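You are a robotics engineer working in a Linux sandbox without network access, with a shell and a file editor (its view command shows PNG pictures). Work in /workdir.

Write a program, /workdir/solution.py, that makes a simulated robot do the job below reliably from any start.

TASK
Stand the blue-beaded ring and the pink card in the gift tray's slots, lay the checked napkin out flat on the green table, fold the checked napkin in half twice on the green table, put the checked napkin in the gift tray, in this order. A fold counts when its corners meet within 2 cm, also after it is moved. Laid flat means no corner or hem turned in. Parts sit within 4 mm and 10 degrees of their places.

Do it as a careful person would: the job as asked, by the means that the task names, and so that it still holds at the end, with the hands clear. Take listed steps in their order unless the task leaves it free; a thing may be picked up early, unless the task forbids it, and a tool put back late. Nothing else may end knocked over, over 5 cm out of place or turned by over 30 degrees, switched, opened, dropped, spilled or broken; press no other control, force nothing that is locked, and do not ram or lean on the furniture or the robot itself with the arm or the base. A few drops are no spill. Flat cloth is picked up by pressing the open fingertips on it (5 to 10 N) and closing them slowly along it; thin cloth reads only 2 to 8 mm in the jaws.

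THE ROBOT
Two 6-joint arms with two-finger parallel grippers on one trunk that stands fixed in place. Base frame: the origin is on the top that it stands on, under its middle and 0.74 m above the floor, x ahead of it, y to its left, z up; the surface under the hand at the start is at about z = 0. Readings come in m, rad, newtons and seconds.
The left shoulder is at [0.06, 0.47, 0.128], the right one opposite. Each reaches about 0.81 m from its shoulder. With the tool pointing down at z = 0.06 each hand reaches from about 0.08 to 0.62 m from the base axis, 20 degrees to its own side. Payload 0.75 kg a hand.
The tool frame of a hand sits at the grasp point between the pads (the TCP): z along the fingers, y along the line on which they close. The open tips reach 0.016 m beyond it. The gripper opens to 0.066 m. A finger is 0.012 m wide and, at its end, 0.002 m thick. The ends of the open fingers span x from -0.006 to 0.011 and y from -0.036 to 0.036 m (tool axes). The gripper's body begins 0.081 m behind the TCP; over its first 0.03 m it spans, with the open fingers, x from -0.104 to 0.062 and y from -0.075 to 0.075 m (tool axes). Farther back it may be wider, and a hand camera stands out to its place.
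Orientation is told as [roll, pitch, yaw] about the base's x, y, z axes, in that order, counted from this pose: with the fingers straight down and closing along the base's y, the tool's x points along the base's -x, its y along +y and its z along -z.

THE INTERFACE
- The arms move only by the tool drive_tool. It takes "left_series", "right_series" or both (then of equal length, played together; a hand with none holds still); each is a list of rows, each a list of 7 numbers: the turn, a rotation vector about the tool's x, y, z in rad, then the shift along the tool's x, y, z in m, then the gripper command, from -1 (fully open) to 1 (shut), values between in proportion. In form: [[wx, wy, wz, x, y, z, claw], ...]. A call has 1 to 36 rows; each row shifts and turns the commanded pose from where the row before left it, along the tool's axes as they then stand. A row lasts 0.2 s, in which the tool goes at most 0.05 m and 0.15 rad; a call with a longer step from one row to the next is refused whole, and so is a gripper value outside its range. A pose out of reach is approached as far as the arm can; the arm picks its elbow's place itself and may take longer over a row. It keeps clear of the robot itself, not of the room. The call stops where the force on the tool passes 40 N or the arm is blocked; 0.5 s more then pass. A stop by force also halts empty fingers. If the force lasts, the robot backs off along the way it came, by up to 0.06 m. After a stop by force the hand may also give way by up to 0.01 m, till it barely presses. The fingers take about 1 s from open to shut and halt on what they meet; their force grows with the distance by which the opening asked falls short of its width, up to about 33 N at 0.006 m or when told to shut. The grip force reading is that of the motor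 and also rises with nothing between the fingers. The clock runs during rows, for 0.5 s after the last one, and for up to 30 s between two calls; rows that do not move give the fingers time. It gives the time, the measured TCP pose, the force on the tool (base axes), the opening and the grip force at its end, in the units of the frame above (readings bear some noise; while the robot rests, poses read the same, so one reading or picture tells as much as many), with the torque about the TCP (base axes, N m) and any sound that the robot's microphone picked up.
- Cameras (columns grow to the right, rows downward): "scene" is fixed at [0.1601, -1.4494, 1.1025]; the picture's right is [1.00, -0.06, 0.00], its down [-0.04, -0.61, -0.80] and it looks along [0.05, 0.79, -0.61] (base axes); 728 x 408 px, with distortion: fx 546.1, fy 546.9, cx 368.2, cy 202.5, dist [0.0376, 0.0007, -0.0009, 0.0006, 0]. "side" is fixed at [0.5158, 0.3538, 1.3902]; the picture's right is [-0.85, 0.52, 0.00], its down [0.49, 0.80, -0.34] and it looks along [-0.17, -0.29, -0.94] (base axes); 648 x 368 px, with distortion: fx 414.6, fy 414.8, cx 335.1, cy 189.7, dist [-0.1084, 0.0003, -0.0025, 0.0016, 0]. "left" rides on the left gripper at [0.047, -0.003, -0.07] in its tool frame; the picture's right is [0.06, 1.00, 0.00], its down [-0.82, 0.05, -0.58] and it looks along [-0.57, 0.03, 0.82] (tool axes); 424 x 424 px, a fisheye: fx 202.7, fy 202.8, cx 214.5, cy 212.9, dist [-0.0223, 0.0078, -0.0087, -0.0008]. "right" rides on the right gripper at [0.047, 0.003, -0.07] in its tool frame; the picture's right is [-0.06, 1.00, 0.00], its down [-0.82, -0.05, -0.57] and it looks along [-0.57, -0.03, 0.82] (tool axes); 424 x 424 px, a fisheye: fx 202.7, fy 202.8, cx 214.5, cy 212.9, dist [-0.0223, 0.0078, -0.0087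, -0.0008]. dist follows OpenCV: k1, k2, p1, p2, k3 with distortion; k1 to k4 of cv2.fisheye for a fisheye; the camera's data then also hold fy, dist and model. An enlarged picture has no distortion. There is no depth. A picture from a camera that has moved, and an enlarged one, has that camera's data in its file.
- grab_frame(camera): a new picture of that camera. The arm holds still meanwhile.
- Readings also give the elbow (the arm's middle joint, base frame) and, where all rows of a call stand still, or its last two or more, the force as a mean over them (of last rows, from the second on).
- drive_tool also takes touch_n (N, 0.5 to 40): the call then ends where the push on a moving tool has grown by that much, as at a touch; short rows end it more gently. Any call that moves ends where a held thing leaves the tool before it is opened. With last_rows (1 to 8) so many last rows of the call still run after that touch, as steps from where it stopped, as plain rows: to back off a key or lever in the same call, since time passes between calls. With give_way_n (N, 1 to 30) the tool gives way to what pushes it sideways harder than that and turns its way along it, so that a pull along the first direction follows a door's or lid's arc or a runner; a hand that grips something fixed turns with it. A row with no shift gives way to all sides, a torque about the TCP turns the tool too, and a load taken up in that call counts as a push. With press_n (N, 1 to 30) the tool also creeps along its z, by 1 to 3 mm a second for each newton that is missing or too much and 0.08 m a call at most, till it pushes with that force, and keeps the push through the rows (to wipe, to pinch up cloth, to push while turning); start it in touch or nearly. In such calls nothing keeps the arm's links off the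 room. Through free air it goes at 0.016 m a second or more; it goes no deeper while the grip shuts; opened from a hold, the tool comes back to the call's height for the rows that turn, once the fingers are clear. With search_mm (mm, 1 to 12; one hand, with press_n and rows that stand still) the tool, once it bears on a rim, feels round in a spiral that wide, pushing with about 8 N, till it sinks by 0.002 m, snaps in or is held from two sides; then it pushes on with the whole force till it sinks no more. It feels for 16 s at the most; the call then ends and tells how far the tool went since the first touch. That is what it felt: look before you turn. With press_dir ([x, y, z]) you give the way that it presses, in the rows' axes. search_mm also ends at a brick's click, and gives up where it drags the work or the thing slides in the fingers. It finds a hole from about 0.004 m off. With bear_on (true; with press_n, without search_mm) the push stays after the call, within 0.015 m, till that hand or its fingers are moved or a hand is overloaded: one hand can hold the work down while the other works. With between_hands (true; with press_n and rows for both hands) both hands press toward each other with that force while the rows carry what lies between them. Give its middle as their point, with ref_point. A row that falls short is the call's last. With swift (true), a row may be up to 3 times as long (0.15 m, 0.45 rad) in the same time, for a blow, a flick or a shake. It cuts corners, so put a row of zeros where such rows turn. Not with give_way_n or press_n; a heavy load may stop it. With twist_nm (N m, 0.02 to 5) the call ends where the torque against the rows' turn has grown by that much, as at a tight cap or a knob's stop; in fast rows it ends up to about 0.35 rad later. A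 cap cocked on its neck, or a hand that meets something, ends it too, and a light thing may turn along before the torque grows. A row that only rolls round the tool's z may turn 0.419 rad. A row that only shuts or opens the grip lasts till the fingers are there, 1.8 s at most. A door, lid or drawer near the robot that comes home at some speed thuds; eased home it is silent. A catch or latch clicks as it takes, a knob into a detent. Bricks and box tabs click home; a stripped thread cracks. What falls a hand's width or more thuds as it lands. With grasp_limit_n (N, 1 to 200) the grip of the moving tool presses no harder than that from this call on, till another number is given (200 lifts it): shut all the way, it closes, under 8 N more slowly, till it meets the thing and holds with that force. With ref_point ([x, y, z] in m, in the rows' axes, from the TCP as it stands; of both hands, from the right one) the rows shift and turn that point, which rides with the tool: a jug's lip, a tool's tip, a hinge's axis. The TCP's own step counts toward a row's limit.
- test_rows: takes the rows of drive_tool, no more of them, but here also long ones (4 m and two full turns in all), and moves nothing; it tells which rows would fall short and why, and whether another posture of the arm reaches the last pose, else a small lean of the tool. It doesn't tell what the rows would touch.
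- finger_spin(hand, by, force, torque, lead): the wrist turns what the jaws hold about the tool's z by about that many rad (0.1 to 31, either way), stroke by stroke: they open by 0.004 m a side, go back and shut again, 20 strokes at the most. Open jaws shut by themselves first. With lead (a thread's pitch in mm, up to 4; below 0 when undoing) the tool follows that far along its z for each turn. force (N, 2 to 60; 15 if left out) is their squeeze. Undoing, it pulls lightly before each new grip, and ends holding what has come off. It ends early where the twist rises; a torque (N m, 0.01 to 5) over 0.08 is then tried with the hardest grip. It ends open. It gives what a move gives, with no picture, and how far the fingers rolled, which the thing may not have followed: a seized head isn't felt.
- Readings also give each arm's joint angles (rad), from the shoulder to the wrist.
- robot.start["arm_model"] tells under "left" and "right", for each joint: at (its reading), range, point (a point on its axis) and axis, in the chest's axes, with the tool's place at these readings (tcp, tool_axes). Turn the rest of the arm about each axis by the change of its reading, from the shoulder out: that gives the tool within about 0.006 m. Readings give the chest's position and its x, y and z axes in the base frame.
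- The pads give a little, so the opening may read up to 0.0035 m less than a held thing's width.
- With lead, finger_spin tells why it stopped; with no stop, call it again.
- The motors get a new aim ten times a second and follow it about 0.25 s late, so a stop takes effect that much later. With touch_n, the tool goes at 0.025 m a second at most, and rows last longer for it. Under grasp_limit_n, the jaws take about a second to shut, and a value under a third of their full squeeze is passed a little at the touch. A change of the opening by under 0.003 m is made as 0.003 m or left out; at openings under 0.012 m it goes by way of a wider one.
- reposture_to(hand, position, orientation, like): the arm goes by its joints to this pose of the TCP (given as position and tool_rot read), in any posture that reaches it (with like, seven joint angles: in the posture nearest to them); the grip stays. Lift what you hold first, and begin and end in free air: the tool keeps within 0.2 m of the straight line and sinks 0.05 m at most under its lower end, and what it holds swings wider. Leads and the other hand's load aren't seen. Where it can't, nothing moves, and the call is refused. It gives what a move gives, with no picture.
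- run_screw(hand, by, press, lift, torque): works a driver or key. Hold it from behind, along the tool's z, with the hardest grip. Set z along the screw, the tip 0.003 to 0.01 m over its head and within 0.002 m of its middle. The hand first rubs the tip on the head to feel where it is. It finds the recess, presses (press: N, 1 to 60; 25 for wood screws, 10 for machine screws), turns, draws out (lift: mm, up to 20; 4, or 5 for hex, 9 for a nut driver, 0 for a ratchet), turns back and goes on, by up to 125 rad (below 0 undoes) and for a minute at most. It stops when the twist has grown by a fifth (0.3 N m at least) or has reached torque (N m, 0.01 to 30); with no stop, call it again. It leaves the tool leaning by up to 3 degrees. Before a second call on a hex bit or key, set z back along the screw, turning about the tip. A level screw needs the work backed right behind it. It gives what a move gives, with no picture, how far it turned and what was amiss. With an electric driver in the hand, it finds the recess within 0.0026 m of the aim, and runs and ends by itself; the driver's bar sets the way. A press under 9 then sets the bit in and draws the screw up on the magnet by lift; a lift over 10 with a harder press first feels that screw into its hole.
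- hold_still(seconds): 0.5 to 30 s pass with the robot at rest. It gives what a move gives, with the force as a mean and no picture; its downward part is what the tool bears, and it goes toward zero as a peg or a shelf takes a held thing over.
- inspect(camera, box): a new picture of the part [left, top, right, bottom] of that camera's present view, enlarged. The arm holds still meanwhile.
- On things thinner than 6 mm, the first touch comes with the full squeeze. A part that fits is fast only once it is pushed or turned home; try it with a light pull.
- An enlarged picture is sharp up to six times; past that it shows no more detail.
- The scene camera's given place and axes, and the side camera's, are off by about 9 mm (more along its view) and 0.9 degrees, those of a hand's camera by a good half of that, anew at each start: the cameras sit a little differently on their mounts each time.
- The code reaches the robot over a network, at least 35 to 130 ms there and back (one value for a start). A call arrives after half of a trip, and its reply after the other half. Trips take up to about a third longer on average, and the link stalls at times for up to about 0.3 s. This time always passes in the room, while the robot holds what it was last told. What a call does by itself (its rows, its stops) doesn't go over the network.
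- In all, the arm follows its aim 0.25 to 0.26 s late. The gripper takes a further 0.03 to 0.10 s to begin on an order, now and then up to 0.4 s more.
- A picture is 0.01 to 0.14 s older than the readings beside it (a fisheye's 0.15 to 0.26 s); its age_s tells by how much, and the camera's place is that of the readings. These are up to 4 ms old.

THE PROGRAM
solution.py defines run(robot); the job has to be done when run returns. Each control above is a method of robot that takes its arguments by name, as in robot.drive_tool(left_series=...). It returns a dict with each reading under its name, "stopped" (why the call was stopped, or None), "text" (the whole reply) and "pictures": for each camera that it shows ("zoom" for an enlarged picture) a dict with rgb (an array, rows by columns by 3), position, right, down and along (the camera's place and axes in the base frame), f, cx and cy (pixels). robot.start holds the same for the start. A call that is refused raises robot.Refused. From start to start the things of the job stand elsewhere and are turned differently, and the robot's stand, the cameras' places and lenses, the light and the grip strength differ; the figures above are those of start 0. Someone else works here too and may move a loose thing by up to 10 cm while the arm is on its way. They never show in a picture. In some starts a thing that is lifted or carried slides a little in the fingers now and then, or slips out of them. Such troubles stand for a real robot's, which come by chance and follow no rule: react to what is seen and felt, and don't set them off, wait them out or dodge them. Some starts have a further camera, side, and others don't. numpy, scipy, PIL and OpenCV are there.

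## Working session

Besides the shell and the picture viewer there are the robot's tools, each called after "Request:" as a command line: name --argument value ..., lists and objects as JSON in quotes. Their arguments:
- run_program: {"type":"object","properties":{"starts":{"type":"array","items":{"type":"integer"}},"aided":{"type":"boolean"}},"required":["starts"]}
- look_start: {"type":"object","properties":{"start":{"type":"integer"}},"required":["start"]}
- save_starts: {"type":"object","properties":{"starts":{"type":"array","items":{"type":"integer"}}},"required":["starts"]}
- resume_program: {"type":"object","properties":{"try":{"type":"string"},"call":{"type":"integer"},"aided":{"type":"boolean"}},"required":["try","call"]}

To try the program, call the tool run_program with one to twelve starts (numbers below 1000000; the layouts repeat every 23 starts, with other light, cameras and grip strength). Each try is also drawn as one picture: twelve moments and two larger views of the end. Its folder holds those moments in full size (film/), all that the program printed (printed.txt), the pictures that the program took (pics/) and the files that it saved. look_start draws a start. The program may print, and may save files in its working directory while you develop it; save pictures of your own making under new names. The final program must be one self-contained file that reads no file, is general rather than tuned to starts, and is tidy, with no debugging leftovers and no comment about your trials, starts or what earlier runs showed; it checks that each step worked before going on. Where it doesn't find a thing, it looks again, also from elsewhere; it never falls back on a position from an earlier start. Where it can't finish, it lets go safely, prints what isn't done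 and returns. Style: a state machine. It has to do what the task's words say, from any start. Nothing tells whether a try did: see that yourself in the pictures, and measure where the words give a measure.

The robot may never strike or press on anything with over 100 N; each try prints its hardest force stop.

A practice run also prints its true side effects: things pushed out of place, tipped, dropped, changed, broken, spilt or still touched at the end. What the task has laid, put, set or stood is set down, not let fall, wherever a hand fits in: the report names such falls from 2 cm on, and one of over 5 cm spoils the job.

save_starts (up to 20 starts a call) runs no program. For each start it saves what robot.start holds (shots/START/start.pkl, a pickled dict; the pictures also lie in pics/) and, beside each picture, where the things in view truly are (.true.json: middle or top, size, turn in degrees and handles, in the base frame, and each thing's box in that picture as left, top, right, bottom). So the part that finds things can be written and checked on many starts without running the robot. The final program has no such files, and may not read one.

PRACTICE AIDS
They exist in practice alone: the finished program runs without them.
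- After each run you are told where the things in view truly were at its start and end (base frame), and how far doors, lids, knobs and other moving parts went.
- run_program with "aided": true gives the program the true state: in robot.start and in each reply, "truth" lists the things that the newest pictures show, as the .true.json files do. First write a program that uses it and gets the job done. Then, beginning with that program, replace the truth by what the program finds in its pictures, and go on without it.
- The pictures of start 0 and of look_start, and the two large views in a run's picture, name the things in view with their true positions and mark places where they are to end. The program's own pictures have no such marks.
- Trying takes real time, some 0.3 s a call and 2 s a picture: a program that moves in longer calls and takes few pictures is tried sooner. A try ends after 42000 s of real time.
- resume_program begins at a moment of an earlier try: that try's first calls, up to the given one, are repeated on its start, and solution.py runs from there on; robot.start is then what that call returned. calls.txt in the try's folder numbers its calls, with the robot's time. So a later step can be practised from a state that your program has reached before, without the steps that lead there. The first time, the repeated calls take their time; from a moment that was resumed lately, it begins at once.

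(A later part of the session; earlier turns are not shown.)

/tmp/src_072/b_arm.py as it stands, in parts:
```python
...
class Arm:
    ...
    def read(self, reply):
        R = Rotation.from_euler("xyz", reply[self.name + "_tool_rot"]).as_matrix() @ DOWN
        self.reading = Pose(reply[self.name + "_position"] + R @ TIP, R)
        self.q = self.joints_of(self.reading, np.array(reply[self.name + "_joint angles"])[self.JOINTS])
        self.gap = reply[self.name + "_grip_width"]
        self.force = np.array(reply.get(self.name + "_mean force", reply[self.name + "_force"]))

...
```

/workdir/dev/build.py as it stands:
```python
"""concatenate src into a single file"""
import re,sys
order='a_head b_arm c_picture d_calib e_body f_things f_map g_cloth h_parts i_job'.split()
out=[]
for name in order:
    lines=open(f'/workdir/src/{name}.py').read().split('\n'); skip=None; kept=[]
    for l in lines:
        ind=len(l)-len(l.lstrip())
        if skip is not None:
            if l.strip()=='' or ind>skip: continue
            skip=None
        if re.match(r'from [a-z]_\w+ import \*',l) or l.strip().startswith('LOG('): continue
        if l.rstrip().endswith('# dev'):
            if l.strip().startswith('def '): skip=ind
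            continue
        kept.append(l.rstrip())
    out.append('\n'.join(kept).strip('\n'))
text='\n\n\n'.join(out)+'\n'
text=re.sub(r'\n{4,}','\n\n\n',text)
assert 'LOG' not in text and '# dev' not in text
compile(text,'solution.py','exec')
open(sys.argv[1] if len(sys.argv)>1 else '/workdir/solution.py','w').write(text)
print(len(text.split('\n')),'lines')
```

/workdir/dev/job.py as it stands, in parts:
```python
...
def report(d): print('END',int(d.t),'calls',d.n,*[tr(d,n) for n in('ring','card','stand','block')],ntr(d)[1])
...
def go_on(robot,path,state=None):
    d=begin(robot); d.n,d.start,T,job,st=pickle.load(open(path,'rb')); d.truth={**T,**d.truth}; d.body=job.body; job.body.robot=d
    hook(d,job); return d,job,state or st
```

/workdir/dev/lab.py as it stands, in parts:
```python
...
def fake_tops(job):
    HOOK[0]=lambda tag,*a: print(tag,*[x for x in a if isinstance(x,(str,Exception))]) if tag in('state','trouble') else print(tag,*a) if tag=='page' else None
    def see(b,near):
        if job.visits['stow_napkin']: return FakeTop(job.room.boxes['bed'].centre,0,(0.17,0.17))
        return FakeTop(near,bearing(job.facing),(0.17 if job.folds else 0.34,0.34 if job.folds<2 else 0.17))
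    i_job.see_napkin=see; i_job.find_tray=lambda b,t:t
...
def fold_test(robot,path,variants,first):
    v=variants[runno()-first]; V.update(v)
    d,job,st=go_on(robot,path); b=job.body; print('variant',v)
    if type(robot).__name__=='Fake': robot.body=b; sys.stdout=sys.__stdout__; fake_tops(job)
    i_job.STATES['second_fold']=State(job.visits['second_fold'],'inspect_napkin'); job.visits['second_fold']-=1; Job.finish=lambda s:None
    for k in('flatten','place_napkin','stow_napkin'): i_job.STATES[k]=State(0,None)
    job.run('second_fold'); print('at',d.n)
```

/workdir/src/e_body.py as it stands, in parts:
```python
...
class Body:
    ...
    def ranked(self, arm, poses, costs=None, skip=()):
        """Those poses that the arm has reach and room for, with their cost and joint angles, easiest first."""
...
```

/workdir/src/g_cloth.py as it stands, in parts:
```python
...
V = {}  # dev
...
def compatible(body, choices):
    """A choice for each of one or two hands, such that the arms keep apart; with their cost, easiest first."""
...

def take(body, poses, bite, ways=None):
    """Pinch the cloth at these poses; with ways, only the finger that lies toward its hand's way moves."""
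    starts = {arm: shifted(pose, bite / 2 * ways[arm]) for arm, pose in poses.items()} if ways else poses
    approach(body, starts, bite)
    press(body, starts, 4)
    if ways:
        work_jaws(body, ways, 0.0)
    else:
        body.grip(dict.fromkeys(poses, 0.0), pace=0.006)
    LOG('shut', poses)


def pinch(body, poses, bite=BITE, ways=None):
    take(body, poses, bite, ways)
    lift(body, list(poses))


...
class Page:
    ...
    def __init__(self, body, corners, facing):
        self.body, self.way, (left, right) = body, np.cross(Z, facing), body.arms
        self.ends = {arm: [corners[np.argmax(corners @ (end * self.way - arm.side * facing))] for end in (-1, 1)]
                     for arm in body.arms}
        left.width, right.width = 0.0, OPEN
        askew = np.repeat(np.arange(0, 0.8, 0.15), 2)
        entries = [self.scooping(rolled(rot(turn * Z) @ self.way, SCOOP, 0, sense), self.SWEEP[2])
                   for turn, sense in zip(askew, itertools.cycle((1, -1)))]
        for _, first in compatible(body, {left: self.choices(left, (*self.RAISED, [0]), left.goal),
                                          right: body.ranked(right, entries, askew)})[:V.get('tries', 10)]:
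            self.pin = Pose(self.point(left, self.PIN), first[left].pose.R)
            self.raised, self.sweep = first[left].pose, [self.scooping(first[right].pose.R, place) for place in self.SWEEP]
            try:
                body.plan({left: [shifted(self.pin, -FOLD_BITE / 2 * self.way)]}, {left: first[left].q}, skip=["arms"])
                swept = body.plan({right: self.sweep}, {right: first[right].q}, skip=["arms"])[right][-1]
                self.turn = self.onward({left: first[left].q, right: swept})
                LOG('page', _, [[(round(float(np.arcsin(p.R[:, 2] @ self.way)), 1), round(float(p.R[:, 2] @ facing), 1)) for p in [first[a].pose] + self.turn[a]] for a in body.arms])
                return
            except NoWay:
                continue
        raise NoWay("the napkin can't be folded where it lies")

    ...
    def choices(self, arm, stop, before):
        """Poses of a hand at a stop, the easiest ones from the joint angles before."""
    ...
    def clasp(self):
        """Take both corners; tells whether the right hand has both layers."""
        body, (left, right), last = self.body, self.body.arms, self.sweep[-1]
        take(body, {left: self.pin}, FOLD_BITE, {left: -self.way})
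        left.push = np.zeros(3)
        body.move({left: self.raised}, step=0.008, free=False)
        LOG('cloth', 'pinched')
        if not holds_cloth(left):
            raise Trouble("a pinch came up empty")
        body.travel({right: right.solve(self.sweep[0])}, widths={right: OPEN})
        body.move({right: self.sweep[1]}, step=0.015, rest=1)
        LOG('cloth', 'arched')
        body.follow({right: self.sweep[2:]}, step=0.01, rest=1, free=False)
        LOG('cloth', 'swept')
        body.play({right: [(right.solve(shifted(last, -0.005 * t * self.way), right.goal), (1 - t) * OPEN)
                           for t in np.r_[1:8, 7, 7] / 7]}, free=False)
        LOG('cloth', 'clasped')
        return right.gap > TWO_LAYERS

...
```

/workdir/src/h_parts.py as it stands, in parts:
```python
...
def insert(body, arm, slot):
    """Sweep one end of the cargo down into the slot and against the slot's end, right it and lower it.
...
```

```bash
cd /workdir && cat src/h_parts.py
```

```text
from g_cloth import *

# ---------------------------------------------------------------------------- handling the rigid things

FOOT = 0.078                    # length of the ring's and the card's lower edge
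SLOT_LIP, SLOT_FLOOR = 0.025, 0.013

# A hand's pose in a thing's frame, with the opening beforehand and the width that is held.
Grasp = namedtuple("Grasp", "awkward pose opening width")
# A thing's place in the room, its shape, its height with all on it, its edges, how it may lie, and its grasps.
Item = namedtuple("Item", "place shape top edges spread grasps")
# A thing in a hand: its name, its frame in the hand's, balls round it, and the grasp.
Cargo = namedtuple("Cargo", "name held balls grasp")


def grasps_across(height, depths, opening, width, offsets=(0.0,), askews=(0.0,)):
    """Grasps that close across a thing's length at a height, with the fingertips so much deeper; handiest first."""
    grasps = []
    for lean, depth, offset, askew, turn in itertools.product(np.arange(-12, 13) * 0.075, depths, offsets, askews, (0, np.pi)):
        R = attitude(turn + askew, lean)
        if offset * R[0, 2] < 0.015:
            awkward = 4 * lean ** 2 + 0.5 * lean + 4 * abs(askew) + 40 * abs(offset) + 80 * (depths[0] - depth)
            grasps.append(Grasp(awkward, Pose(offset * X + height * Z + depth * R[:, 2], R), opening, width))
    return sorted(grasps, key=lambda grasp: grasp.awkward)


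def grasps_of_posts():
    """Grasps of the two large beads of either post, from aslant, that pass under the medallion."""
    grasps = []
    for rank, (outward, lean) in enumerate(np.radians([(45, 50), (40, 46), (40, 56), (55, 53)])):
        for side, face, turn in itertools.product((1, -1), (1, -1), (0, np.pi)):
            toward = -face * (np.pi / 2 + side * outward)
            R = attitude(toward + turn, lean, toward)
            grasps.append(Grasp(0.3 * rank + 0.1 * turn, Pose([side * 0.035, 0, 0.042] + 0.005 * R[:, 2], R), 0.028, 0.018))
    return sorted(grasps, key=lambda grasp: grasp.awkward)


def fallen_ring_edges(picture, camera):
    return bead_edges(picture, camera) + ring_edges(picture, camera)[:int(camera[2] > RING.top + 0.02)]


STAND_GRASPS = grasps_across(0.017, [0.008], 0.044, 0.031, offsets=(0.0, 0.03, -0.03))
ITEMS = {"ring": Item("ring", RING, RING.top, ring_edges, STANDING,
                      grasps_across(0.0625, [0.026, 0.012], OPEN, 0.058, askews=(0, 0.25, -0.25, 0.45, -0.45))),
         "fallen ring": Item("ring", RING._replace(size=(0.088, 0.08)), 0.06, fallen_ring_edges, LOOSE, grasps_of_posts()),
         "cornered ring": Item("ring", RING, RING.top, ring_edges, STANDING, grasps_of_posts()),
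         "card": Item("stand", STAND, CARD_TOP, wood_edges(STAND), STANDING,
                      grasps_across(0.05, [0.018, 0.006], 0.02, 0.001, offsets=(0.0, 0.025, -0.025))),
         "full stand": Item("stand", STAND, CARD_TOP, wood_edges(STAND), STANDING, STAND_GRASPS),
         "stand": Item("stand", STAND, STAND.top, wood_edges(STAND), STANDING, STAND_GRASPS),
         "block": Item("block", BLOCK, BLOCK.top, wood_edges(BLOCK), STANDING,
                       grasps_across(0.018, [0.008], 0.052, 0.037, offsets=(0.0, 0.03, -0.03)))}


def look_at(body, arm, target, toward, distance=0.17):
    """A list with a picture of the table round a point, the fingers leaning about toward a bearing; or an empty one."""
    poses, costs = [], []
    for lean, way, turn in itertools.product((0.1, 0.4, 0.7), np.arange(0, 6, np.pi / 4), (0, 1.2, -1.2)):
        R = attitude(bearing(target - arm.shoulder) + turn, lean, way)
        poses.append(Pose(at_height(target, 0.04) - R @ [arm.mount.p[0], 0, distance], R))
        costs.append(3 * norm(lean * heading(way) - 0.35 * heading(toward)))
    for choice in body.ranked(arm, poses, costs)[:4]:
        try:
            body.travel(body.alone(arm, choice.q), widths=None if arm.cargo else {arm: OPEN})
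            return [body.look(arm)]
        except NoWay:
            continue
    return []


def find_tray(body, tray):
    """The tray's x, y and yaw, from looks at where it was and round there."""
    pictures = []
    for shift, toward in ((0 * X, 0.0), (0 * X, 2.5), (0.08 * Y, -1.5), (-0.08 * Y, 1.0), (0.08 * X, 0.5)):
        pictures += look_at(body, body.right, at_height(tray, 0) + shift, toward, 0.24)
        for guess in (tray, guess_tray(pictures)) if len(pictures) > 1 else ():
            seen, agreeing = (None, 0) if guess is None else fit_tray(pictures, guess)
            LOG('tray', seen, agreeing)
            if agreeing > 0.4:
                return seen
    raise Unseen("the tray is nowhere to be seen")


def spot(room, name, pictures, centre, side):
    """A thing's frame in a square round a point, as these pictures show it; or None."""
    if name == "fallen ring":
        return spot_fallen_ring(pictures, room)
    search, item = Search(pictures, room, centre, side), ITEMS[name]
    if name == "ring":
        box = search.ring()
    elif name in ("card", "full stand"):
        box = search.stand()
    else:
        box = search.empty(item.shape, [box for key, box in room.boxes.items() if key in {"stand", "block"} - {item.place}])
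    return box and frame_of(box)


def has_fallen(frame):
    return frame.R[2, 2] < 0.9


def note_place(room, name, frame):
    item = ITEMS["fallen ring" if name.endswith("ring") and has_fallen(frame) else name.replace("fallen ", "")]
    middle = frame.p + frame.R[:, 2] * item.shape.top / 2
    room.frames[item.place] = frame
    room.boxes[item.place] = Box(at_height(middle, 0), bearing(frame.R[:, 0]), item.shape.size, item.top + max(frame.p[2], 0))


def nearest_arm(body, point):
    return min(body.arms, key=lambda arm: norm(point - arm.shoulder))


def confirm(body, name, frame):
    """A thing's frame as a look from close by shows it, or None if it isn't about there."""
    arm = nearest_arm(body, frame.p)
    if not look_at(body, arm, frame.p, bearing(frame.p - arm.shoulder), 0.14):
        return frame
    seen = measure(body, arm, name, frame, (0.01, 0.01, 0.008, 0.05, 0.08, 0.1) if name.endswith("ring") else None)
    if seen is None or has_fallen(seen) or box_distance(body.room.boxes["slots"], at_height(seen.p, 0)) < 0:
        return seen
    return level(seen, 0.0)


def find(body, name, near):
    """Find a thing by looking round a point in widening circles."""
    room, pictures = body.room, []
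    places = [near + radius * heading(angle) for radius, angles in ((0, (0, 0)), (0.12, (0, 2, 4)), (0.3, range(6)))
              for angle in angles]
    for k, place in enumerate(place for place in places if room.on_table(place) > 0.03):
        arm = nearest_arm(body, place)
        pictures += look_at(body, arm, place, bearing(place - arm.shoulder) + 1.5 * (-1) ** k)
        for kind in [name] + ["fallen ring"] * (name == "ring") if len(pictures) > 1 else ():
            frame = spot(room, kind, pictures, near, 0.4 if k < 4 else 0.8)
            frame = frame and confirm(body, kind, frame)
            if frame and name != "ring" and ITEMS[name].place in room.frames:
                frame = max(both_ways(frame), key=lambda way: way.R[:, 0] @ room.frames[ITEMS[name].place].R[:, 0])
            if frame:
                return note_place(room, name, frame)
    raise Unseen(f"the {name} is nowhere to be seen")


def level(frame, z):
    return Pose(at_height(frame.p, z), rot(bearing(frame.R[:, 0]) * Z))


def both_ways(frame, lift=0.0):
    return [compose(frame, Pose(lift * Z, rot(turn * Z))) for turn in (0, np.pi)]


def best_fit(picture, frame, edges, spread, slides=False):
    """Like refine; for a thing that may have slid in the fingers, also from where it may have slid to."""
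    best = refine(picture, frame, edges, spread)
    for x, z in itertools.product((0, 0.012, -0.012), (-0.006, -0.02)) if slides else ():
        if best[1] < 0.7:
            best = max(best, refine(picture, shifted(frame, frame.R @ [x, 0, z]), edges, spread), key=lambda fit: fit[1])
    return best


def measure(body, arm, name, frame, spread=None):
    """A thing's frame as a close look shows it, or None if it isn't about there."""
    item = ITEMS[name]
    picture = body.zoom(arm, frame.p + frame.R[:, 2] * (item.top - 0.02 if name == "fallen ring" else item.shape.top - 0.01), 0.065)
    seen, agreeing = best_fit(picture, frame, item.edges, spread or item.spread, slides=arm.cargo is not None)
    LOG('fit', picture, name, seen, agreeing, frame)
    return seen if agreeing > (0.27 if name == "full stand" else 0.42) else None


def cargo_of(name, grasp, frame_in_hand):
    """A thing in the hand. The card is given by its stand's frame, and lies flat between the pads."""
    held = frame_in_hand
    if name == "card":
        up, across = unit(held.R[:, 2] * [1, 0, 1]), np.sign(held.R[1, 1]) * Y
        held = Pose(held.p * [1, 0, 1] + CARD_FOOT * up, np.array([np.cross(across, up), across, up]).T)
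    ring = name.endswith("ring")
    length, radius, foot = (0.092, 0.011, 0) if ring else (FOOT + 0.004, 0.008, 0) if name == "card" else (0.108, 0.018, -0.004)
    top = RING.top if ring else ITEMS[name].top
    balls = np.array([[x, 0, z, radius] for x in np.linspace(radius - length / 2, length / 2 - radius, 5)
                      for z in np.linspace(foot + radius, max(top - radius, foot + radius), 4)] + [[0, 0, 0.062, 0.03]] * ring)
    return Cargo(name, held, np.c_[held.p + balls[:, :3] @ held.R.T, balls[:, 3]], grasp)


def clear_of(name, frame, pose):
    """How far a hand has to draw back from a grasp till its fingertips are above the thing."""
    return (ITEMS[name].top + max(frame.p[2], 0) + 0.002 - pose.p[2]) / -pose.R[2, 2]


def plan_carry(body, arm, start, goals, gap=0.0, skip=()):
    """Joint angles that carry the cargo from a posture to one of these frames, as low as the way allows.

    Frames near the first one are preferred, and the hand has to be able to draw back from there."""
    name, origin = arm.cargo.name, arm.pose_at(start)
    loose = [*skip, "napkin", "bed", "slots", ITEMS[name].place]
    ends = body.ranked(arm, [compose(goal, inverse(arm.cargo.held)) for goal in goals],
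                       [100 * norm(goal.p - goals[0].p) for goal in goals], ["napkin", ITEMS[name].place])
    ends = [end for _, end, _ in ends[:20]
            if body.ranked(arm, [backed(end, clear_of(name, compose(end, arm.cargo.held), end) + 0.015)], skip=loose)]
    skip = [*skip] if name == "card" else [*skip, ITEMS[name].place]
    for rise, aside, end in itertools.product((0.016, 0.04, 0.065, 0.1), (0, 0.06, -0.06, 0.13, -0.13), ends[:5]):
        z = max(origin.p[2] + rise, end.p[2])
        first, last = Pose(at_height(origin.p, z), origin.R), Pose(at_height(end.p, z), end.R)
        middle = shifted(blend(first, last, 0.5), aside * np.cross(Z, unit(last.p - first.p)))
        try:
            up = body.plan({arm: [first]}, {arm: start}, 0.008, loose)[arm]
            if body.clearance({arm: up[-1]}, skip=skip) < gap:
                continue
            over = body.plan({arm: [middle, last]}, {arm: up[-1]}, 0.025, skip)[arm]
            if min(body.clearance({arm: q}, skip=skip) for q in over) > gap:
                return up + over + body.plan({arm: [end]}, {arm: over[-1]}, 0.008, loose)[arm]
        except NoWay:
            continue
    raise NoWay(f"no free way to carry the {name}")


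def choose_grasp(body, arm, name, goals):
    """The handiest grasp by which a hand can take a thing, and carry it to one of its goals if it has any; or None."""
    item, frame, width = ITEMS[name], body.room.frames[ITEMS[name].place], arm.width
    skip, choices = [item.place, "napkin", "bed"], []
    try:
        for grasp in item.grasps:
            pose, arm.width = compose(frame, grasp.pose), grasp.opening
            if sum(choice.cost < grasp.awkward for choice in choices) > 3 or pose.R[2, 2] > -0.55:
                continue
            here = [body.ranked(arm, [backed(pose, by)], skip=skip) for by in (0, clear_of(name, frame, pose) + 0.025)]
            there = all(here) and body.ranked(arm, [compose(goal, grasp.pose) for goal in goals or [frame]],
                                              [100 * norm(goal.p - goals[0].p) for goal in goals] or None, skip)
            if there:
                choices.append(Choice(grasp.awkward + here[0][0].cost + there[0].cost, grasp, here[0][0].q))
        for _, grasp, q in sorted(choices, key=lambda choice: choice.cost)[:5]:
            arm.width, arm.cargo = grasp.width, cargo_of(name, grasp, inverse(grasp.pose))
            try:
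                if not goals or plan_carry(body, arm, q, goals, 0.005, ["arms"]):
                    return grasp
            except NoWay:
                continue
        return None
    finally:
        arm.width, arm.cargo = width, None


def take(body, arm, name, grasp):
    """Close in on a thing, measuring it on the way, and grasp it."""
    item, room = ITEMS[name], body.room
    frame, skip = room.frames[item.place], [item.place, "napkin", "bed"]
    clear = clear_of(name, frame, compose(frame, grasp.pose))
    above = arm.solve(backed(compose(frame, grasp.pose), clear + 0.025))
    body.travel(body.alone(arm, above), widths={arm: grasp.opening})
    for stops, step in (([clear + 0.012, clear], 0.006), ([0.0], 0.008)):
        frame = measure(body, arm, name, frame)
        if frame is None:
            raise Trouble(f"the {name} is not where it was")
        note_place(room, name, frame)
        body.follow({arm: [backed(compose(frame, grasp.pose), by) for by in stops]}, step=step, rest=1, skip=skip)
    LOG('at', arm, compose(inverse(compose(frame, grasp.pose)), arm.pose))
    body.grip({arm: max(grasp.width - 0.016, 0.0)})
    LOG('gripped', arm)
    frame = -0.009 < arm.gap - grasp.width < 0.002 and measure(body, arm, name, frame, LOOSE if item.place == "ring" else None)
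    if not frame:
        body.grip({arm: grasp.opening})
        body.move({arm: backed(arm.aim, clear + 0.025)}, step=0.015, skip=skip)
        raise Trouble(f"the grasp of the {name} missed")
    note_place(room, "stand" if name == "card" else name, frame)
    room.homes.setdefault(item.place, level(frame, 0.0))
    arm.cargo = cargo_of(name, grasp._replace(width=arm.gap), compose(inverse(arm.pose), frame))


def check_cargo(body, arm):
    """Measure anew how the cargo sits in the hand."""
    name, held, _, grasp = arm.cargo
    seen = measure(body, arm, name, compose(arm.pose, held), LOOSE)
    if seen is None:
        raise Trouble(f"the {name} is not in the hand as it was grasped")
    arm.cargo = cargo_of(name, grasp, compose(inverse(arm.pose), seen))


def carry(body, arm, goals):
    plan = plan_carry(body, arm, arm.goal, goals)
    if arm.cargo.name != "card":
        body.room.boxes.pop(ITEMS[arm.cargo.name].place, None)
    body.run({arm: plan}, rest=1)


def let_go(body, arm):
    """Open the jaws, draw back and note where the cargo stands; returns its frame.

    The ring tips over easily, so the open jaws are first centred over its foot."""
    name, held, _, grasp = arm.cargo
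    frame, skip = compose(arm.pose, held), [ITEMS[name].place, "napkin", "bed", "slots"]
    arm.cargo = None
    if name != "card":
        note_place(body.room, name, frame)
    body.grip({arm: grasp.opening}, pace=0.004)
    arm.push = np.zeros(3)
    seen = name == "ring" and measure(body, arm, name, frame, LOOSE)
    if seen:
        frame, across = seen, arm.pose.R[:, 1]
        off = (seen.p + RIM[0, 2] * Z - arm.pose.p) @ across
        LOG('centre', off)
        body.settle({arm: shifted(arm.pose, off * across)}, 0.0012, 2, skip)
    body.move({arm: backed(arm.aim, clear_of(name.replace("fallen ", ""), frame, arm.aim) + 0.025)},
              step=0.008, rest=1, skip=skip)
    return frame


def put_down(body, arm):
    """Stand the cargo on the table right below."""
    name, held = arm.cargo.name, arm.cargo.held
    frame = compose(arm.aim, held)
    body.follow({arm: [compose(level(frame, z), inverse(held)) for z in (0.008, 0.002)]},
                step=0.004, free=False, skip=["napkin"])
    body.bear_down([arm], 3)
    LOG('down', arm, compose(arm.pose, held))
    note_place(body.room, name, level(let_go(body, arm), 0.0))


def bring(body, arm, name, goals):
    """Move a thing to one of its goals; tells whether this hand can."""
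    if arm.cargo is None:
        grasp = choose_grasp(body, arm, name, goals)
        if grasp is None:
            return False
        take(body, arm, name, grasp)
    carry(body, arm, goals)
    check_cargo(body, arm)
    put_down(body, arm)
    return True


def nudge_path(body, arm, frame, push, inward):
    """Poses of the shut fingers, in the stand's frame, that push its end on one side of the middle; or None."""
    along, skip, starts, costs = np.sign(push) * X, ["stand", "napkin"], [], []
    for off, yaw, lean, aside in itertools.product((0.005, 0.0), (np.pi / 2, -np.pi / 2), (0.45, 0.6, 0.75), (0.7, 1.0, 1.6)):
        R = attitude(yaw, lean, bearing(along + aside * inward))
        leading = 0.005 * np.sign(R[:, 0] @ along) * R[:, 0]
        starts.append(compose(frame, Pose(0.012 * Z - (STAND.size[0] / 2 + 0.016) * along + off * inward - leading, R)))
        costs.append(-1000 * off)
    for _, start, q in body.ranked(arm, starts, costs, skip):
        last = shifted(start, push * frame.R[:, 0])
        path = [backed(start, 0.09), start, shifted(last, 0.012 * frame.R @ along), last, backed(last, 0.09)]
        try:
            rows = body.plan({arm: path}, {arm: q}, 0.02, skip + ["arms"])[arm]
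        except NoWay:
            continue
        if all(arm.margin(row) > 0.04 and body.room.clearance(arm.balls(row), skip=skip) > 0.003 for row in rows):
            return [compose(inverse(frame), pose) for pose in path]
    return None


def plan_nudge(body, arm):
    """The lengthwise push, veering from the arm's base, after which the stand is surest to be within a grasp."""
    room, frame, width, options = body.room, body.room.frames["stand"], arm.width, []
    inward = np.sign((arm.shoulder - frame.p) @ frame.R[:, 1]) * Y
    for push in (0.05, -0.05, 0.07, -0.07, 0.09, -0.09, 0.03, -0.03):
        outcomes = [compose(frame, Pose(0.9 * push * X - 0.01 * veer * abs(push) * inward, rot(-veer * push * inward[1] * Z)))
                    for veer in (0.0, 2.0, 4.0)]
        arm.width, graspable = 0.0, 0
        path = nudge_path(body, arm, frame, push, inward)
        for outcome in outcomes if path else ():
            note_place(room, "full stand", outcome)
            corners = rectangle(outcome.p, bearing(outcome.R[:, 0]), STAND.size, 0.0)
            if room.distance(corners, ["stand", "napkin"]).min() > 0.005:
                graspable += choose_grasp(body, arm, "full stand", []) is not None
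        options.append((graspable - 5 * abs(push), push, path))
        if graspable == 3:
            break
    arm.width = width
    note_place(room, "full stand", frame)
    merit, push, path = max(options, key=lambda option: option[0])
    if merit < 0:
        raise Trouble("the card is out of reach")
    return push, path


def nudge_stand(body, arm):
    """Push the stand out from beside an arm's base."""
    room = body.room
    note_place(room, "full stand", confirm(body, "full stand", room.frames["stand"]) or room.frames["stand"])
    push, path = plan_nudge(body, arm)
    body.travel(body.alone(arm, arm.solve(compose(room.frames["stand"], path[0]))), widths={arm: 0.0})
    frame = measure(body, arm, "full stand", room.frames["stand"])
    if frame is None:
        raise Trouble("the stand is not where it was")
    frame = level(frame, 0.0)
    room.homes.setdefault("stand", frame)
    body.follow({arm: [compose(frame, pose) for pose in path]}, step=0.008, free=False, skip=["stand", "napkin"])
    note_place(room, "full stand", shifted(frame, push * frame.R[:, 0]))
    find(body, "full stand", room.frames["stand"].p)


def places_near(frame):
    """Frames just above the table, at this one and then a little off it."""
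    return [shifted(frame, 0.012 * Z)] + [
        Pose(frame.p + radius * heading(angle) + 0.012 * Z, rot(turn * Z) @ frame.R)
        for radius, turn in ((0.012, 0), (0.024, 0), (0.028, 0.25), (0.028, -0.25), (0.034, 0), (0.038, 0.25), (0.038, -0.25))
        for angle in np.arange(8) * np.pi / 4]


def hand_over_places(room, name):
    """Frames just above free table between the hands."""
    places = [np.array([x, y, 0.0]) for x in (0.26, 0.21, 0.31, 0.36) for y in (-0.01, -0.06)]
    place = max(places, key=lambda p: min(room.distance(p, [ITEMS[name].place]), 0.12) - 0.1 * norm(p - places[0]))
    return [Pose(place + 0.012 * Z, rot(yaw * Z)) for yaw in np.arange(0, 6.2, np.pi / 4)]


def places_aside(room, frame):
    """Frames just above free table, near a block's and clear of the work with the napkin."""
    points = grid((0.3, 0.3), (0.6, 0.5), 0.0)[::10, ::10].reshape(-1, 3)
    goals = []
    for turn in (0, np.pi / 4, -np.pi / 4, np.pi / 2):
        yaw = bearing(frame.R[:, 0]) + turn
        corners = points[:, None] + rectangle((0, 0), yaw, BLOCK.size, 0.0)
        corners = np.concatenate([corners, (corners + np.roll(corners, 1, 1)) / 2], 1)
        room_left = np.minimum(box_distance(WORK, corners) + 0.015, room.distance(corners, ["block"])).min(1)
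        cost = norm(points - frame.p) + 10 * np.maximum(0.035 - room_left, 0) + 0.03 * abs(turn)
        goals += [(cost[i], Pose(points[i] + 0.012 * Z, rot(yaw * Z))) for i in np.argsort(cost)[:3]]
    return [goal for _, goal in sorted(goals, key=lambda goal: goal[0])]


# ---------------------------------------------------------------------------- the tray's slots


def insert(body, arm, slot):
    """Sweep one end of the cargo down into the slot and against the slot's end, right it and lower it.

    Tells whether it came to rest on the slot's floor; if not, it is lifted out again."""
    held = max(both_ways(arm.cargo.held), key=lambda way: (arm.pose.R @ way.R[:, 0]) @ slot.R[:, 0])

    def pose(along, z, tilt):
        corner = Pose(np.array([FOOT / 2 + along, 0, z]), rot(tilt * Y))
        return compose(compose(compose(slot, corner), Pose(-FOOT / 2 * X, np.eye(3))), inverse(held))

    def state(tag):  # dev
        LOG('slot', arm, tag, compose(inverse(slot), compose(compose(arm.pose, held), Pose(FOOT / 2 * X, np.eye(3)))))

    skip, tilt, dip = ["slots", "bed", ITEMS[arm.cargo.name].place], 0.12, SLOT_LIP - 0.005
    body.follow({arm: [pose(-0.03, 0.042, tilt), pose(-0.026, 0.034, tilt)]}, step=0.005, rest=1, skip=skip)
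    body.settle({arm: pose(-0.023, 0.033, tilt)}, tries=2, skip=skip)
    state('hover')  # dev
    body.follow({arm: [pose(-0.007, SLOT_LIP - 0.002, tilt), pose(0.0025, dip, tilt)]}, step=0.002, free=False, skip=skip)
    state('slid')  # dev
    body.follow({arm: [pose(0.0025, dip, t) for t in np.linspace(tilt, 0, 7)[1:]] + [pose(0.0025, dip - 0.003, 0.0)]},
                step=0.002, free=False, skip=skip)
    body.move({arm: pose(0.0, SLOT_FLOOR + 0.001, 0.0)}, step=0.002, free=False, skip=skip)
    body.bear_down([arm], 2)
    state('home')  # dev
    if compose(arm.pose, held).p[2] < (SLOT_FLOOR + SLOT_LIP) / 2:
        return True
    arm.push = np.zeros(3)
    body.move({arm: pose(0.0, 0.046, 0.0)}, step=0.005, rest=1, skip=skip)
    return False


def measure_slot(body, arm, name, slot):
    """The slot's frame as the hand that holds its part sees it."""
    beside = at_height(slot.p - compose(arm.pose, arm.cargo.held).p, 0)
    picture = body.zoom(arm, slot.p + 0.03 * Z + beside, 0.05)
    seen, agreeing = refine(picture, slot, slot_edges(name), (0.005, 0.005, 0.001, 1e-4, 1e-4, 0.02), arm.load)
    LOG('fit', picture, 'slot', seen, agreeing, slot)
    if agreeing < 0.25:
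        raise Trouble(f"the {name}'s slot is not where it was")
    return Pose(at_height(seen.p, 0), seen.R) if agreeing > 0.45 else slot


def sound_card(body, arm, slot):
    """Stand the card beside its slot for a moment. That rights it in the fingers, and tells how low it hangs in them."""
    _, held, _, grasp = arm.cargo
    top, skip = SLOTTED["card"].top, ["slots", "bed", "stand"]
    offset = at_height(slot.p + 0.009 * slot.R[:, 1], top + 0.001) - compose(arm.aim, held).p
    body.settle({arm: shifted(arm.aim, at_height(offset, 0))}, tries=2, skip=skip)
    body.move({arm: shifted(arm.aim, offset[2] * Z)}, step=0.003, free=False, skip=skip)
    body.bear_down([arm], 8)
    lower = compose(arm.pose, held).p[2] - top
    LOG('slot', arm, 'sounded', Pose(lower * Z, np.eye(3)))
    arm.cargo = cargo_of("card", grasp, shifted(held, -(lower + CARD_FOOT) * held.R[:, 2]))
    arm.push = np.zeros(3)
    body.move({arm: shifted(arm.aim, (0.012 + max(lower, 0)) * Z)}, step=0.006, skip=skip)


def slot_in(body, arm, name, slot):
    """Stand a part in its slot. Returns the slot's frame as seen, or None if this hand can't take the part."""
    if arm.cargo is None:
        grasp = choose_grasp(body, arm, name, both_ways(slot, 0.046))
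        if grasp is None:
            return None
        take(body, arm, name, grasp)
    aside = -0.03 * np.sign(arm.cargo.held.R[0, 0]) * X if name == "ring" else 0.006 * Z
    carry(body, arm, [compose(frame, Pose(aside, np.eye(3))) for frame in both_ways(slot, 0.046)])
    if name == "ring":
        check_cargo(body, arm)
    slot = measure_slot(body, arm, name, slot)
    if name == "card":
        sound_card(body, arm, slot)
    if not insert(body, arm, slot):
        raise Trouble(f"the {name} did not go home in its slot")
    let_go(body, arm)
    if name == "card":
        body.room.boxes["card"] = Box(slot.p, bearing(slot.R[:, 0]), (FOOT, 0.01), SLOT_FLOOR + CARD_SIZE[1])
    return slot


def is_seated(frame, slot):
    middle = compose(inverse(slot), compose(frame, Pose(0.034 * Z, np.eye(3))))
    off = np.abs(middle.p - (SLOT_FLOOR + 0.034) * Z)
    return (off < [0.007, 0.006, 0.0055]).all() and min(abs(middle.R[0, 0]), middle.R[2, 2]) > 0.99


def card_in_slot(body, arm, slot):
    """The card's frame as seen from over the napkin's bed, or None if it isn't about in its slot."""
    across = np.cross(slot.R[:, 0], Z)
    choices = body.ranked(arm, [Pose(slot.p - 0.07 * across + 0.11 * Z, attitude(bearing(across), lean)) for lean in (0, 0.2, 0.4)])
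    body.travel(body.alone(arm, choices[0].q), widths={arm: OPEN})
    picture = body.zoom(arm, slot.p + 0.05 * Z, 0.07)
    seen, agreeing = refine(picture, shifted(slot, SLOT_FLOOR * Z), card_edges, (0.005, 0.002, 0.005, 0.05, 0.08, 0.03))
    LOG('fit', picture, 'card', seen, agreeing, shifted(slot, SLOT_FLOOR * Z))
    return seen if agreeing > 0.45 else None


def retake_card(body, arm, seen):
    """Grasp the card that stands askew in its slot."""
    grasp, skip = ITEMS["card"].grasps[0], ["card", "slots"]
    middle = compose(seen, Pose(0.032 * Z, np.eye(3))).p
    choices = body.ranked(arm, [Pose(middle, attitude(bearing(way.R[:, 0]))) for way in both_ways(seen)], skip=skip)
    if not choices:
        raise NoWay("the card is out of reach")
    body.travel(body.alone(arm, arm.solve(backed(choices[0].pose, 0.06))), widths={arm: grasp.opening})
    body.move({arm: choices[0].pose}, step=0.008, rest=1, skip=skip)
    body.grip({arm: 0.0})
    del body.room.boxes["card"]
    arm.cargo = cargo_of("card", grasp, compose(inverse(arm.pose), shifted(seen, -CARD_FOOT * seen.R[:, 2])))
```

```bash
cd /workdir && sed -n 283,320p src/g_cloth.py; cat dev/drylab.py dev/aided.py dev/harness.py dev/sum.py
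```

```text
    def abreast(self, stops, span):
        """Paths of both hands, a span apart, through a list of their middle and the bearing from right to left."""
        return carried({arm: [(middle + arm.side * span / 2 * heading(angle), self.yaws[arm] + angle)
                              for middle, angle in stops] for arm in self.body.arms}, np.interp(span, (0.16, 0.28), (0.55, 0.0)))

    def descent(self, span, starts):
        """Joint angles that lay the cloth down, and leave room for a stroke ahead."""
        body = self.body
        if not self.neat:
            return body.plan(self.abreast(self.down + [(self.edge + 0.018 * Z, self.square)], span), starts, 0.028)
        ends = {arm: level_choices(body, arm, self.edge + (TOUCH + 0.001) * Z + arm.side * span / 2 * heading(self.square),
                                   [self.yaws[arm] + self.square], [0.0]) for arm in body.arms}
        for _, choices in compatible(body, ends)[:4]:
            paths = self.abreast(self.down, span)
            for arm, choice in choices.items():
                paths[arm] += [shifted(choice.pose, z * Z + by * self.ahead) for by, z in ((-0.015, 0.022), (0.004, 0.01), (0, 0))]
            try:
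                plans = body.plan(paths, starts, 0.028)
                body.plan({arm: [shifted(path[-1], 0.04 * self.ahead)] for arm, path in paths.items()},
                          {arm: plan[-1] for arm, plan in plans.items()})
                return plans
            except NoWay:
                continue
        raise NoWay("the hands can't lay the napkin down there")

    def apart(self):
        return norm(self.body.left.pose.p - self.body.right.pose.p)

    def draw_taut(self, slack):
        """Part the hands by so much, or till the cloth holds them back; returns the span to keep."""
        for span in np.arange(self.span + 0.014, self.span + slack, 0.014):
            self.body.follow(self.abreast(self.up[-1:] * 2, span), step=0.004, free=False)
            if span - self.apart() > 0.008:
                return self.apart()
        return self.span + slack

    def run(self, slack=0.002):
import sys,os; sys.path[:0]=['/workdir','/workdir/dev','/workdir/src']
os.environ['RUN']=sys.argv[1]; os.makedirs('/tmp/dry',exist_ok=True); os.chdir('/tmp/dry')
from fake import *
import solution
r=Fake(int(sys.argv[2]) if sys.argv[2:] else 6); r.start['truth']=[]; solution.run(r); print('robot time',r.t)
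from harness import *
from e_body import *
def room_from_truth(b,d):
    for k in ('blue-beaded ring','pink card','ring block','card stand','gift tray'):
        t=d.truth.get(k)
        if t: b.room.boxes[k]=Box(np.array(t['centre']),np.radians(t['yaw']),t['size'][:2],t['foot_top_z'][1])
def boot(robot):
    d=begin(robot); b=d.body=Body(d)
    fake=type(robot).__name__=='Fake'
    if fake: robot.body=b; sys.stdout=sys.__stdout__
    for a in b.arms: b.synchronise(a)
    pics=survey(b)
    if fake:
        t=d.truth['green table_top']['top']; table=np.array([0,0.745,t[1]+0.62,0.08,0.62-t[1]]); tray=np.r_[d.truth['gift tray']['centre'][:2],0]; m=0
    else:
        tray=guess_tray(pics); table,tray,m=calibrate(b.arms,pics,tray)
    for a in b.arms: b.greens[a]=np.median([p.green for p in pics if p.arm is a],0)
    b.room.table=table; room_from_truth(b,d)
    print(table,tray,m)
    return d,b,pics,tray
def nap(d,tag=''):
    t=d.truth['checked napkin']; print(tag,'t',d.t,'call',d.n,'real',round(time.time()-d.t0),t.get('own_corners'),t.get('lies_open'),t.get('top_z'))
    return np.array(t['own_corners']),np.array(t['centre'])
from g_cloth import *
def draw(tv,truth=None,marks=(),crop=0.27):
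    im=np.clip(tv.rgb*[140,160,125],0,255).astype(np.uint8)[...,::-1]; im=cv2.resize(im,None,fx=2,fy=2)
    u=lambda p: tuple(int(round(v)) for v in tv.cells(p)*2+0.5)
    if tv.area:
        o=tv.outline
        for p in o[::2]: cv2.circle(im,u(p),0,(0,255,255),-1)
        for c in tv.corners():
            col=(0,0,255) if c.true>0.45 else (0,0,0); cv2.line(im,u(c.p),u(c.p+0.02*c.outward),col,2)
            cv2.putText(im,str(int(np.degrees(c.angle))),u(c.p+0.025*c.outward),0,0.4,col,1)
        for k,h in enumerate(tv.hems()[:3]):
            col=[(0,128,255),(0,200,0),(200,200,0)][k]
            for g in h.grips: cv2.line(im,u(g.p-BITE/2*heading(g.across)),u(g.p+BITE/2*heading(g.across)),col,2 if k==0 else 1)
            cv2.putText(im,'%.2f'%h.merit,u((h.grips[0].p+h.grips[1].p)/2),0,0.55,(0,0,0),2); cv2.line(im,u(h.grips[0].p),u(h.grips[1].p),col,1)
        mid=u((o.min(0)+o.max(0))/2)
    else: mid=(im.shape[1]//2,im.shape[0]//2)
    for i,p in enumerate([] if truth is None else truth): cv2.circle(im,u(p),5,(255,0,255),1); cv2.putText(im,str(i),u(p),0,0.45,(255,0,255),1)
    for p in marks: cv2.drawMarker(im,u(p),(0,140,255),0,12,2)
    h=int(crop*1000); return cv2.getRectSubPix(im,(2*h,2*h),mid)[::-1,::-1].copy() if 0 else cv2.getRectSubPix(im,(2*h,2*h),mid)

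def logged(d,b,tag,pics,marks=(),**k):
    tv=TopView(pics,b.room,**k); C,c=nap(d,tag) if 'own_corners' in d.truth['checked napkin'] else (None,None)
    os.makedirs('v',exist_ok=True); cv2.imwrite(f'v/{d.n:03d}_{tag}_top.png',draw(tv,C,marks))
    b.robot=None; pickle.dump((b,[(p.arm.name,p.data,p.q,p.width) for p in pics],C),open(f'v/{d.n:03d}_{tag}.pkl','wb')); b.robot=d
    return tv
def load_view(f):
    b,P,C=pickle.load(open(f,'rb')); pics=[]
    for name,data,q,w in P:
        a=getattr(b,name); a.q=q; a.gap=w; pics.append(Picture(a,data,b.greens[a]))
    return b,pics,C
def guarded(go):
    def run(robot):
        try: go(robot)
        except Exception:
            import traceback; e=sys.exc_info(); print('FAIL',repr(e[1])[:200],'<'.join(f'{f.name}:{f.lineno}' for f in traceback.extract_tb(e[2])[:0:-1]))
    return run
def startno():
    import re; m=re.search(r'start(\d+)',os.getcwd()); return int(m.group(1)) if m else 0

def shots(d,b,tray):
    """close pictures of ring, card and slots"""
    L,R=b.arms; out=[]
    ring,card=(d.truth[k] for k in('blue-beaded ring','pink card'))
    navy=at_height(tray,0.035)+0.1225*heading(tray[2])+0.0575*heading(tray[2]+np.pi/2); pink=navy-0.115*heading(tray[2]+np.pi/2)
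    for t,turn,slot,ryaw in((ring,0,navy,0),(ring,np.pi/2,navy,1.5),(card,np.pi/2,pink,0),(card,0,pink,1.5)):
        p=at_height(t['centre'],0.125); yaw=np.radians(t['yaw'])+turn
        cl=b.ranked(L,[L.upright(p,yaw+h) for h in(0,np.pi)]); cr=b.ranked(R,[R.upright(slot+0.06*Z,ryaw)])
        if not cl: continue
        b.travel({L:cl[0].q,R:cr[0].q})
        for a,q,r in((L,np.array(t['centre']),0.07),(R,slot,0.065)):
            z=b.zoom(a,q,r); out.append((a.name,t['name'],z.data,z.q,z.width)); keep(d,'shot',z)
    b.robot=None; pickle.dump((b,out,d.truth,tray),open('shots.pkl','wb')); b.robot=d

def fitpic(p,frame=None,size=300):
    im=p.data['rgb'].copy(); e,m=refine.last
    for u,k in zip(e.pixels,m): cv2.circle(im,tuple(np.round(u).astype(int).tolist()),2,(0,255,0) if abs(k)<0.0007 else (255,0,0),-1)
    return im
def told(f,g=None):
    if g is not None: f=compose(inverse(g),f)
    return '%s %s'%((f.p*1e3).round(1),np.degrees(rotvec(f.R)).round(1))
import sys,os,time,pickle,glob
sys.path.insert(0,'/workdir/src')
import numpy as np
np.set_printoptions(precision=4,suppress=True,linewidth=200)
class Dev:
    """logs calls; keeps the newest truth"""
    def __init__(s,robot,base=0):
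        s._r=robot; s.start=robot.start; s.Refused=robot.Refused; s.n=base; s.truth={}; s.body=None; s.moves=[]; s.t=robot.start.get('t',0); s.t0=time.time()
        s._truth(robot.start)
    def _truth(s,r):
        for t in r.get('truth') or []: s.truth[t['name']+('_top' if 'top' in t else '')]=t
    def __getattr__(s,name):
        f=getattr(s._r,name)
        def call(**k):
            r=f(**k); s.n+=1; s._truth(r); s.t=r.get('t',s.t)
            if 'text' in r and name not in('grab_frame','inspect'):
                std=('t','position','tool_rot','force','moment','grip_width','gripper_force','joint angles','elbow','chest position','chest axes','mean force','stops so far','hardest press of base, trunk or arm so far')
                ex=[l for l in r['text'].split('\n') if l and l.split(':')[0].replace('left_','').replace('right_','') not in std and 'joints allow' not in l]
                if ex: print('   !!',s.n,ex)
            return r
        return call
    def save(s,name,obj):
        b=s.body; b.robot=None
        pickle.dump((s.n,s.start,s.truth,b,obj),open(name+'.pkl','wb')); b.robot=s
        print('CHECKPOINT',name,'call',s.n,'t',s.t,'real',round(time.time()-s.t0))
def begin(robot):
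    sys.stdout=open('out.txt','w',buffering=1)
    return Dev(robot)
def resume(robot,path):
    d=begin(robot); d.n,d.start,T,d.body,obj=pickle.load(open(path,'rb')); d.truth={**T,**d.truth}; d.body.robot=d
    return d,d.body,obj
def film(d,tag,cams=('side','scene'),at=None,half=0.25):
    import cv2
    from cam import Cam
    for c in cams:
        if c not in d.start['pictures']: continue
        C=Cam(d.start['pictures'][c]); at=np.array([0.35,0.05,0.1] if at is None else at); u=C.proj(at); h=C.f[0]*half/np.linalg.norm(at-C.p); H,W=C.rgb.shape[:2]
        box=[int(max(0,u[0]-h*1.2)),int(max(0,u[1]-h)),int(min(W,u[0]+h*1.2)),int(min(H,u[1]+h))]
        im=d.inspect(camera=c,box=box)['pictures']['zoom']['rgb']
        os.makedirs('v',exist_ok=True); cv2.imwrite(f'v/{d.n:03d}_{tag}_{c}.png',im[...,::-1])
def keep(d,tag,pic):
    import cv2
    os.makedirs('v',exist_ok=True); cv2.imwrite(f'v/{d.n:03d}_{tag}_{pic.arm.name}.png',pic.data['rgb'][...,::-1])
import sys,re,glob
for f in sorted(glob.glob('/workdir/runs/%s_start*/out.txt'%sys.argv[1]),key=lambda f:int(re.search(r'start(\d+)',f).group(1))):
    s=re.search(r'start(\d+)',f).group(1)
    if sys.argv[2:] and s not in sys.argv[2:]: continue
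    out=[]; last=None; rep=0
    for l in open(f):
        l=l.strip(); m=None
        if l.startswith('variant'): out.append(l[8:])
        elif m:=re.match(r'(\d+) NAP area (\S+) dev (\d+) sides \[(.*?)\] folds (.*?) \| open (\S+) top (\d+)(?: (pairs \d+ \d+|worst \d+))?.*cuts \[(.*?)\]',l):
            o=float(m[6]); sd=sorted(map(int,m[4].split()))
            out.append('\n   %s:%d%%'%(m[1],o*100)+(' d%s s%d-%d t%s c%d'%(m[3],sd[0],sd[-1],m[7],max(map(int,m[9].split()))) if o>0.85 or m[8] else '')+(' '+m[8] if m[8] else '')+('' if m[5] in('(None, None)','None') else ' F'+m[5].replace(' ','')))
        elif m:=re.match(r'\d+ hem (\S+)',l): out.append('H'+m[1])
        elif re.match(r'\d+ FLIP',l): out.append('FLIP')
        elif re.match(r'\d+ trail',l): out.append('T')
        elif m:=re.match(r'\d+ t\d+ == (turn_out_corner|first_fold|place_napkin|second_fold|stow_napkin)',l): out.append({'turn_out_corner':'TUG','first_fold':'FOLD1','place_napkin':'slide','second_fold':'FOLD2','stow_napkin':'STOW'}[m[1]])
        elif m:=re.match(r'\d+ span 0\.(\d+) -> 0\.(\d+)',l): out.append(m[1]+'>'+m[2])
        elif re.match(r'[a-z_ ]+: ',l) or l.startswith(('FAIL','RIGID','Not done','All done')):
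            l=l.replace('; the commanded pose is now the measured one','')[:70]
            if l!=last: out.append('['+l+']')
            last=l
    print('##',s,' '.join(out).replace(' \n   ',' | '))
```

```bash
cd /workdir && python - <<'E'
import re
p='src/g_cloth.py'; s=open(p).read()
s=s.replace('def take(body, poses, bite, ways=None):','def nip(body, poses, bite, ways=None):').replace('    take(body, poses, bite, ways)\n','    nip(body, poses, bite, ways)\n').replace('take(body, {left: self.pin}','nip(body, {left: self.pin}')
s=s.replace('''        for _, first in compatible(body, {left: self.choices(left, (*self.RAISED, [0]), left.goal),
                                          right: body.ranked(right, entries, askew)})[:V.get('tries', 10)]:''','''        for _, first in compatible(body, {left: self.choices(left, (*self.RAISED, [0]), left.goal),
                                          right: body.ranked(right, entries, askew)})[:10]:''')
open(p,'w').write(s)
p='dev/build.py'; s=open(p).read()
s=s.replace("compile(text,'solution.py','exec')","""compile(text,'solution.py','exec')
import ast,collections
tree=ast.parse(text); names=collections.Counter()
for n in tree.body:
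    if isinstance(n,(ast.FunctionDef,ast.ClassDef)): names[n.name]+=1
    elif isinstance(n,ast.Assign):
        for t in n.targets:
            for x in ast.walk(t):
                if isinstance(x,ast.Name): names[x.id]+=1
assert max(names.values())==1,[k for k,v in names.items() if v>1]
used=collections.Counter(x.id if isinstance(x,ast.Name) else x.attr for x in ast.walk(tree) if isinstance(x,(ast.Name,ast.Attribute)) and isinstance(x.ctx,ast.Load))
meths=[m.name for n in tree.body if isinstance(n,ast.ClassDef) for m in n.body if isinstance(m,ast.FunctionDef) and not m.name.startswith('__')]
print('unused:',[k for k in list(names)+meths if not used[k] and '"%s"'%k not in text and k!='run'])
assert 'V.get' not in text and 'V[' not in text""")
open(p,'w').write(s)
E
python dev/build.py /tmp/b.py
cat > solution.py <<'E'
import sys; sys.path.insert(0,'/workdir/dev')
from lab import *
@guarded
def run(robot):
    d,job,st=go_on(robot,'/workdir/runs/078_start61/c296.pkl'); b=job.body
    if type(robot).__name__=='Fake': robot.body=b; sys.stdout=sys.__stdout__; fake_tops(job)
    i_job.STATES['flatten']=State(0,None); i_job.STATES['place_napkin']=State(job.visits['place_napkin']+4,'inspect_napkin')
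    job.run('second_fold'); report(d)
E
time python dev/drylab.py 82 61 2>&1 | tail -30
```

```text
unused: []
2787 lines
Traceback (most recent call last):
  File "/workdir/dev/drylab.py", line 5, in <module>
    r=Fake(int(sys.argv[2]) if sys.argv[2:] else 6); r.start['truth']=[]; solution.run(r); print('robot time',r.t)
  File "/workdir/dev/fake.py", line 8, in __init__
    s.start=pickle.load(open(f'/workdir/shots/{k}/start.pkl','rb')); s.t=0
                        ~~~~^^^^^^^^^^^^^^^^^^^^^^^^^^^^^^^^^^^^^^
FileNotFoundError: [Errno 2] No such file or directory: '/workdir/shots/61/start.pkl'
real	0m0.534s
user	0m0.584s
sys	0m0.051s
```

```bash
cd /workdir && ls shots; time python dev/drylab.py 82 15 2>&1 | tail -30
```

```text
0
1
10
11
12
13
14
15
16
17
18
19
2
20
21
22
3
4
5
6
7
8
9
state second_fold
page 1.4939211664674987 [[(0.0, 0.4), (0.0, 0.4), (-0.0, 0.6), (-0.0, 0.6), (-0.0, 0.6), (-0.0, 0.6), (-0.0, 0.6)], [(0.9, 0.0), (0.5, -0.1), (0.0, -0.6), (0.0, -0.6), (0.0, -0.6), (0.0, -0.6), (-0.1, -0.6)]]
state inspect_napkin
state place_napkin
state inspect_napkin
state place_napkin
state inspect_napkin
state stow_napkin
state inspect_napkin
state block_back
All done.
END 76 calls 333 ring [ 454 -270   51] y90 t0 card [ 454 -390   43] y90 t0 stand [256 443  13] y-50 t0 block [123 290  15] y-74 t0 open 0.51 top 10 pairs 4 6 [ 216 -157    1] [ 213 -152    1] [ 550 -118    5] [ 550 -115    3]
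robot time 76.6
real	0m2.809s
user	0m2.921s
sys	0m0.075s
```

Request:
resume_program --try "078_start61" --call 296 --aided true

```text
start 61: the program ran to its end; ended at 545 s after 34 calls; force stops 0; side effects: none; picture: runs/082_start61/film.png
truly, at the start (base frame, m): blue-beaded ring middle [0.087, 0.217, 0.038], turned 177.0 degrees; pink card middle [0.257, 0.444, 0.038], turned -51.0 degrees; checked napkin middle [0.426, 0.271, 0.022], its own corners [[0.341, 0.341, 0.001], [0.37, 0.213, 0.001], [0.39, 0.226, 0.025], [0.544, 0.361, 0.001]], 21% lying open; green table top [0.33, 0.005, 0.0], turned -90.0 degrees; gift tray top [0.305, -0.33, 0.005], turned -90.0 degrees; card stand middle [0.258, 0.444, 0.013], turned -51.0 degrees; ring block middle [0.123, 0.29, 0.015], turned -74.0 degrees; gift tray middle [0.33, -0.33, 0.016], turned -90.0 degrees
truly, at the end (base frame, m): blue-beaded ring middle [0.454, -0.27, 0.051], turned 90.0 degrees; pink card middle [0.454, -0.39, 0.043], turned 90.0 degrees; checked napkin middle [0.363, -0.051, 0.001], its own corners [[0.541, -0.11, 0.005], [0.205, -0.154, 0.001], [0.204, -0.153, 0.001], [0.543, -0.108, 0.003]], 51% lying open; green table top [0.33, 0.005, 0.0], turned -90.0 degrees; gift tray top [0.306, -0.33, 0.005], turned -90.0 degrees; card stand middle [0.256, 0.443, 0.013], turned -50.0 degrees; gift tray middle [0.331, -0.33, 0.016], turned -90.0 degrees; ring block middle [0.123, 0.29, 0.015], turned -74.0 degrees; fretwork pane middle [0.142, -0.7, 0.053], turned 0.0 degrees; fretwork pane middle [0.142, -0.75, 0.053], turned 0.0 degrees
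```

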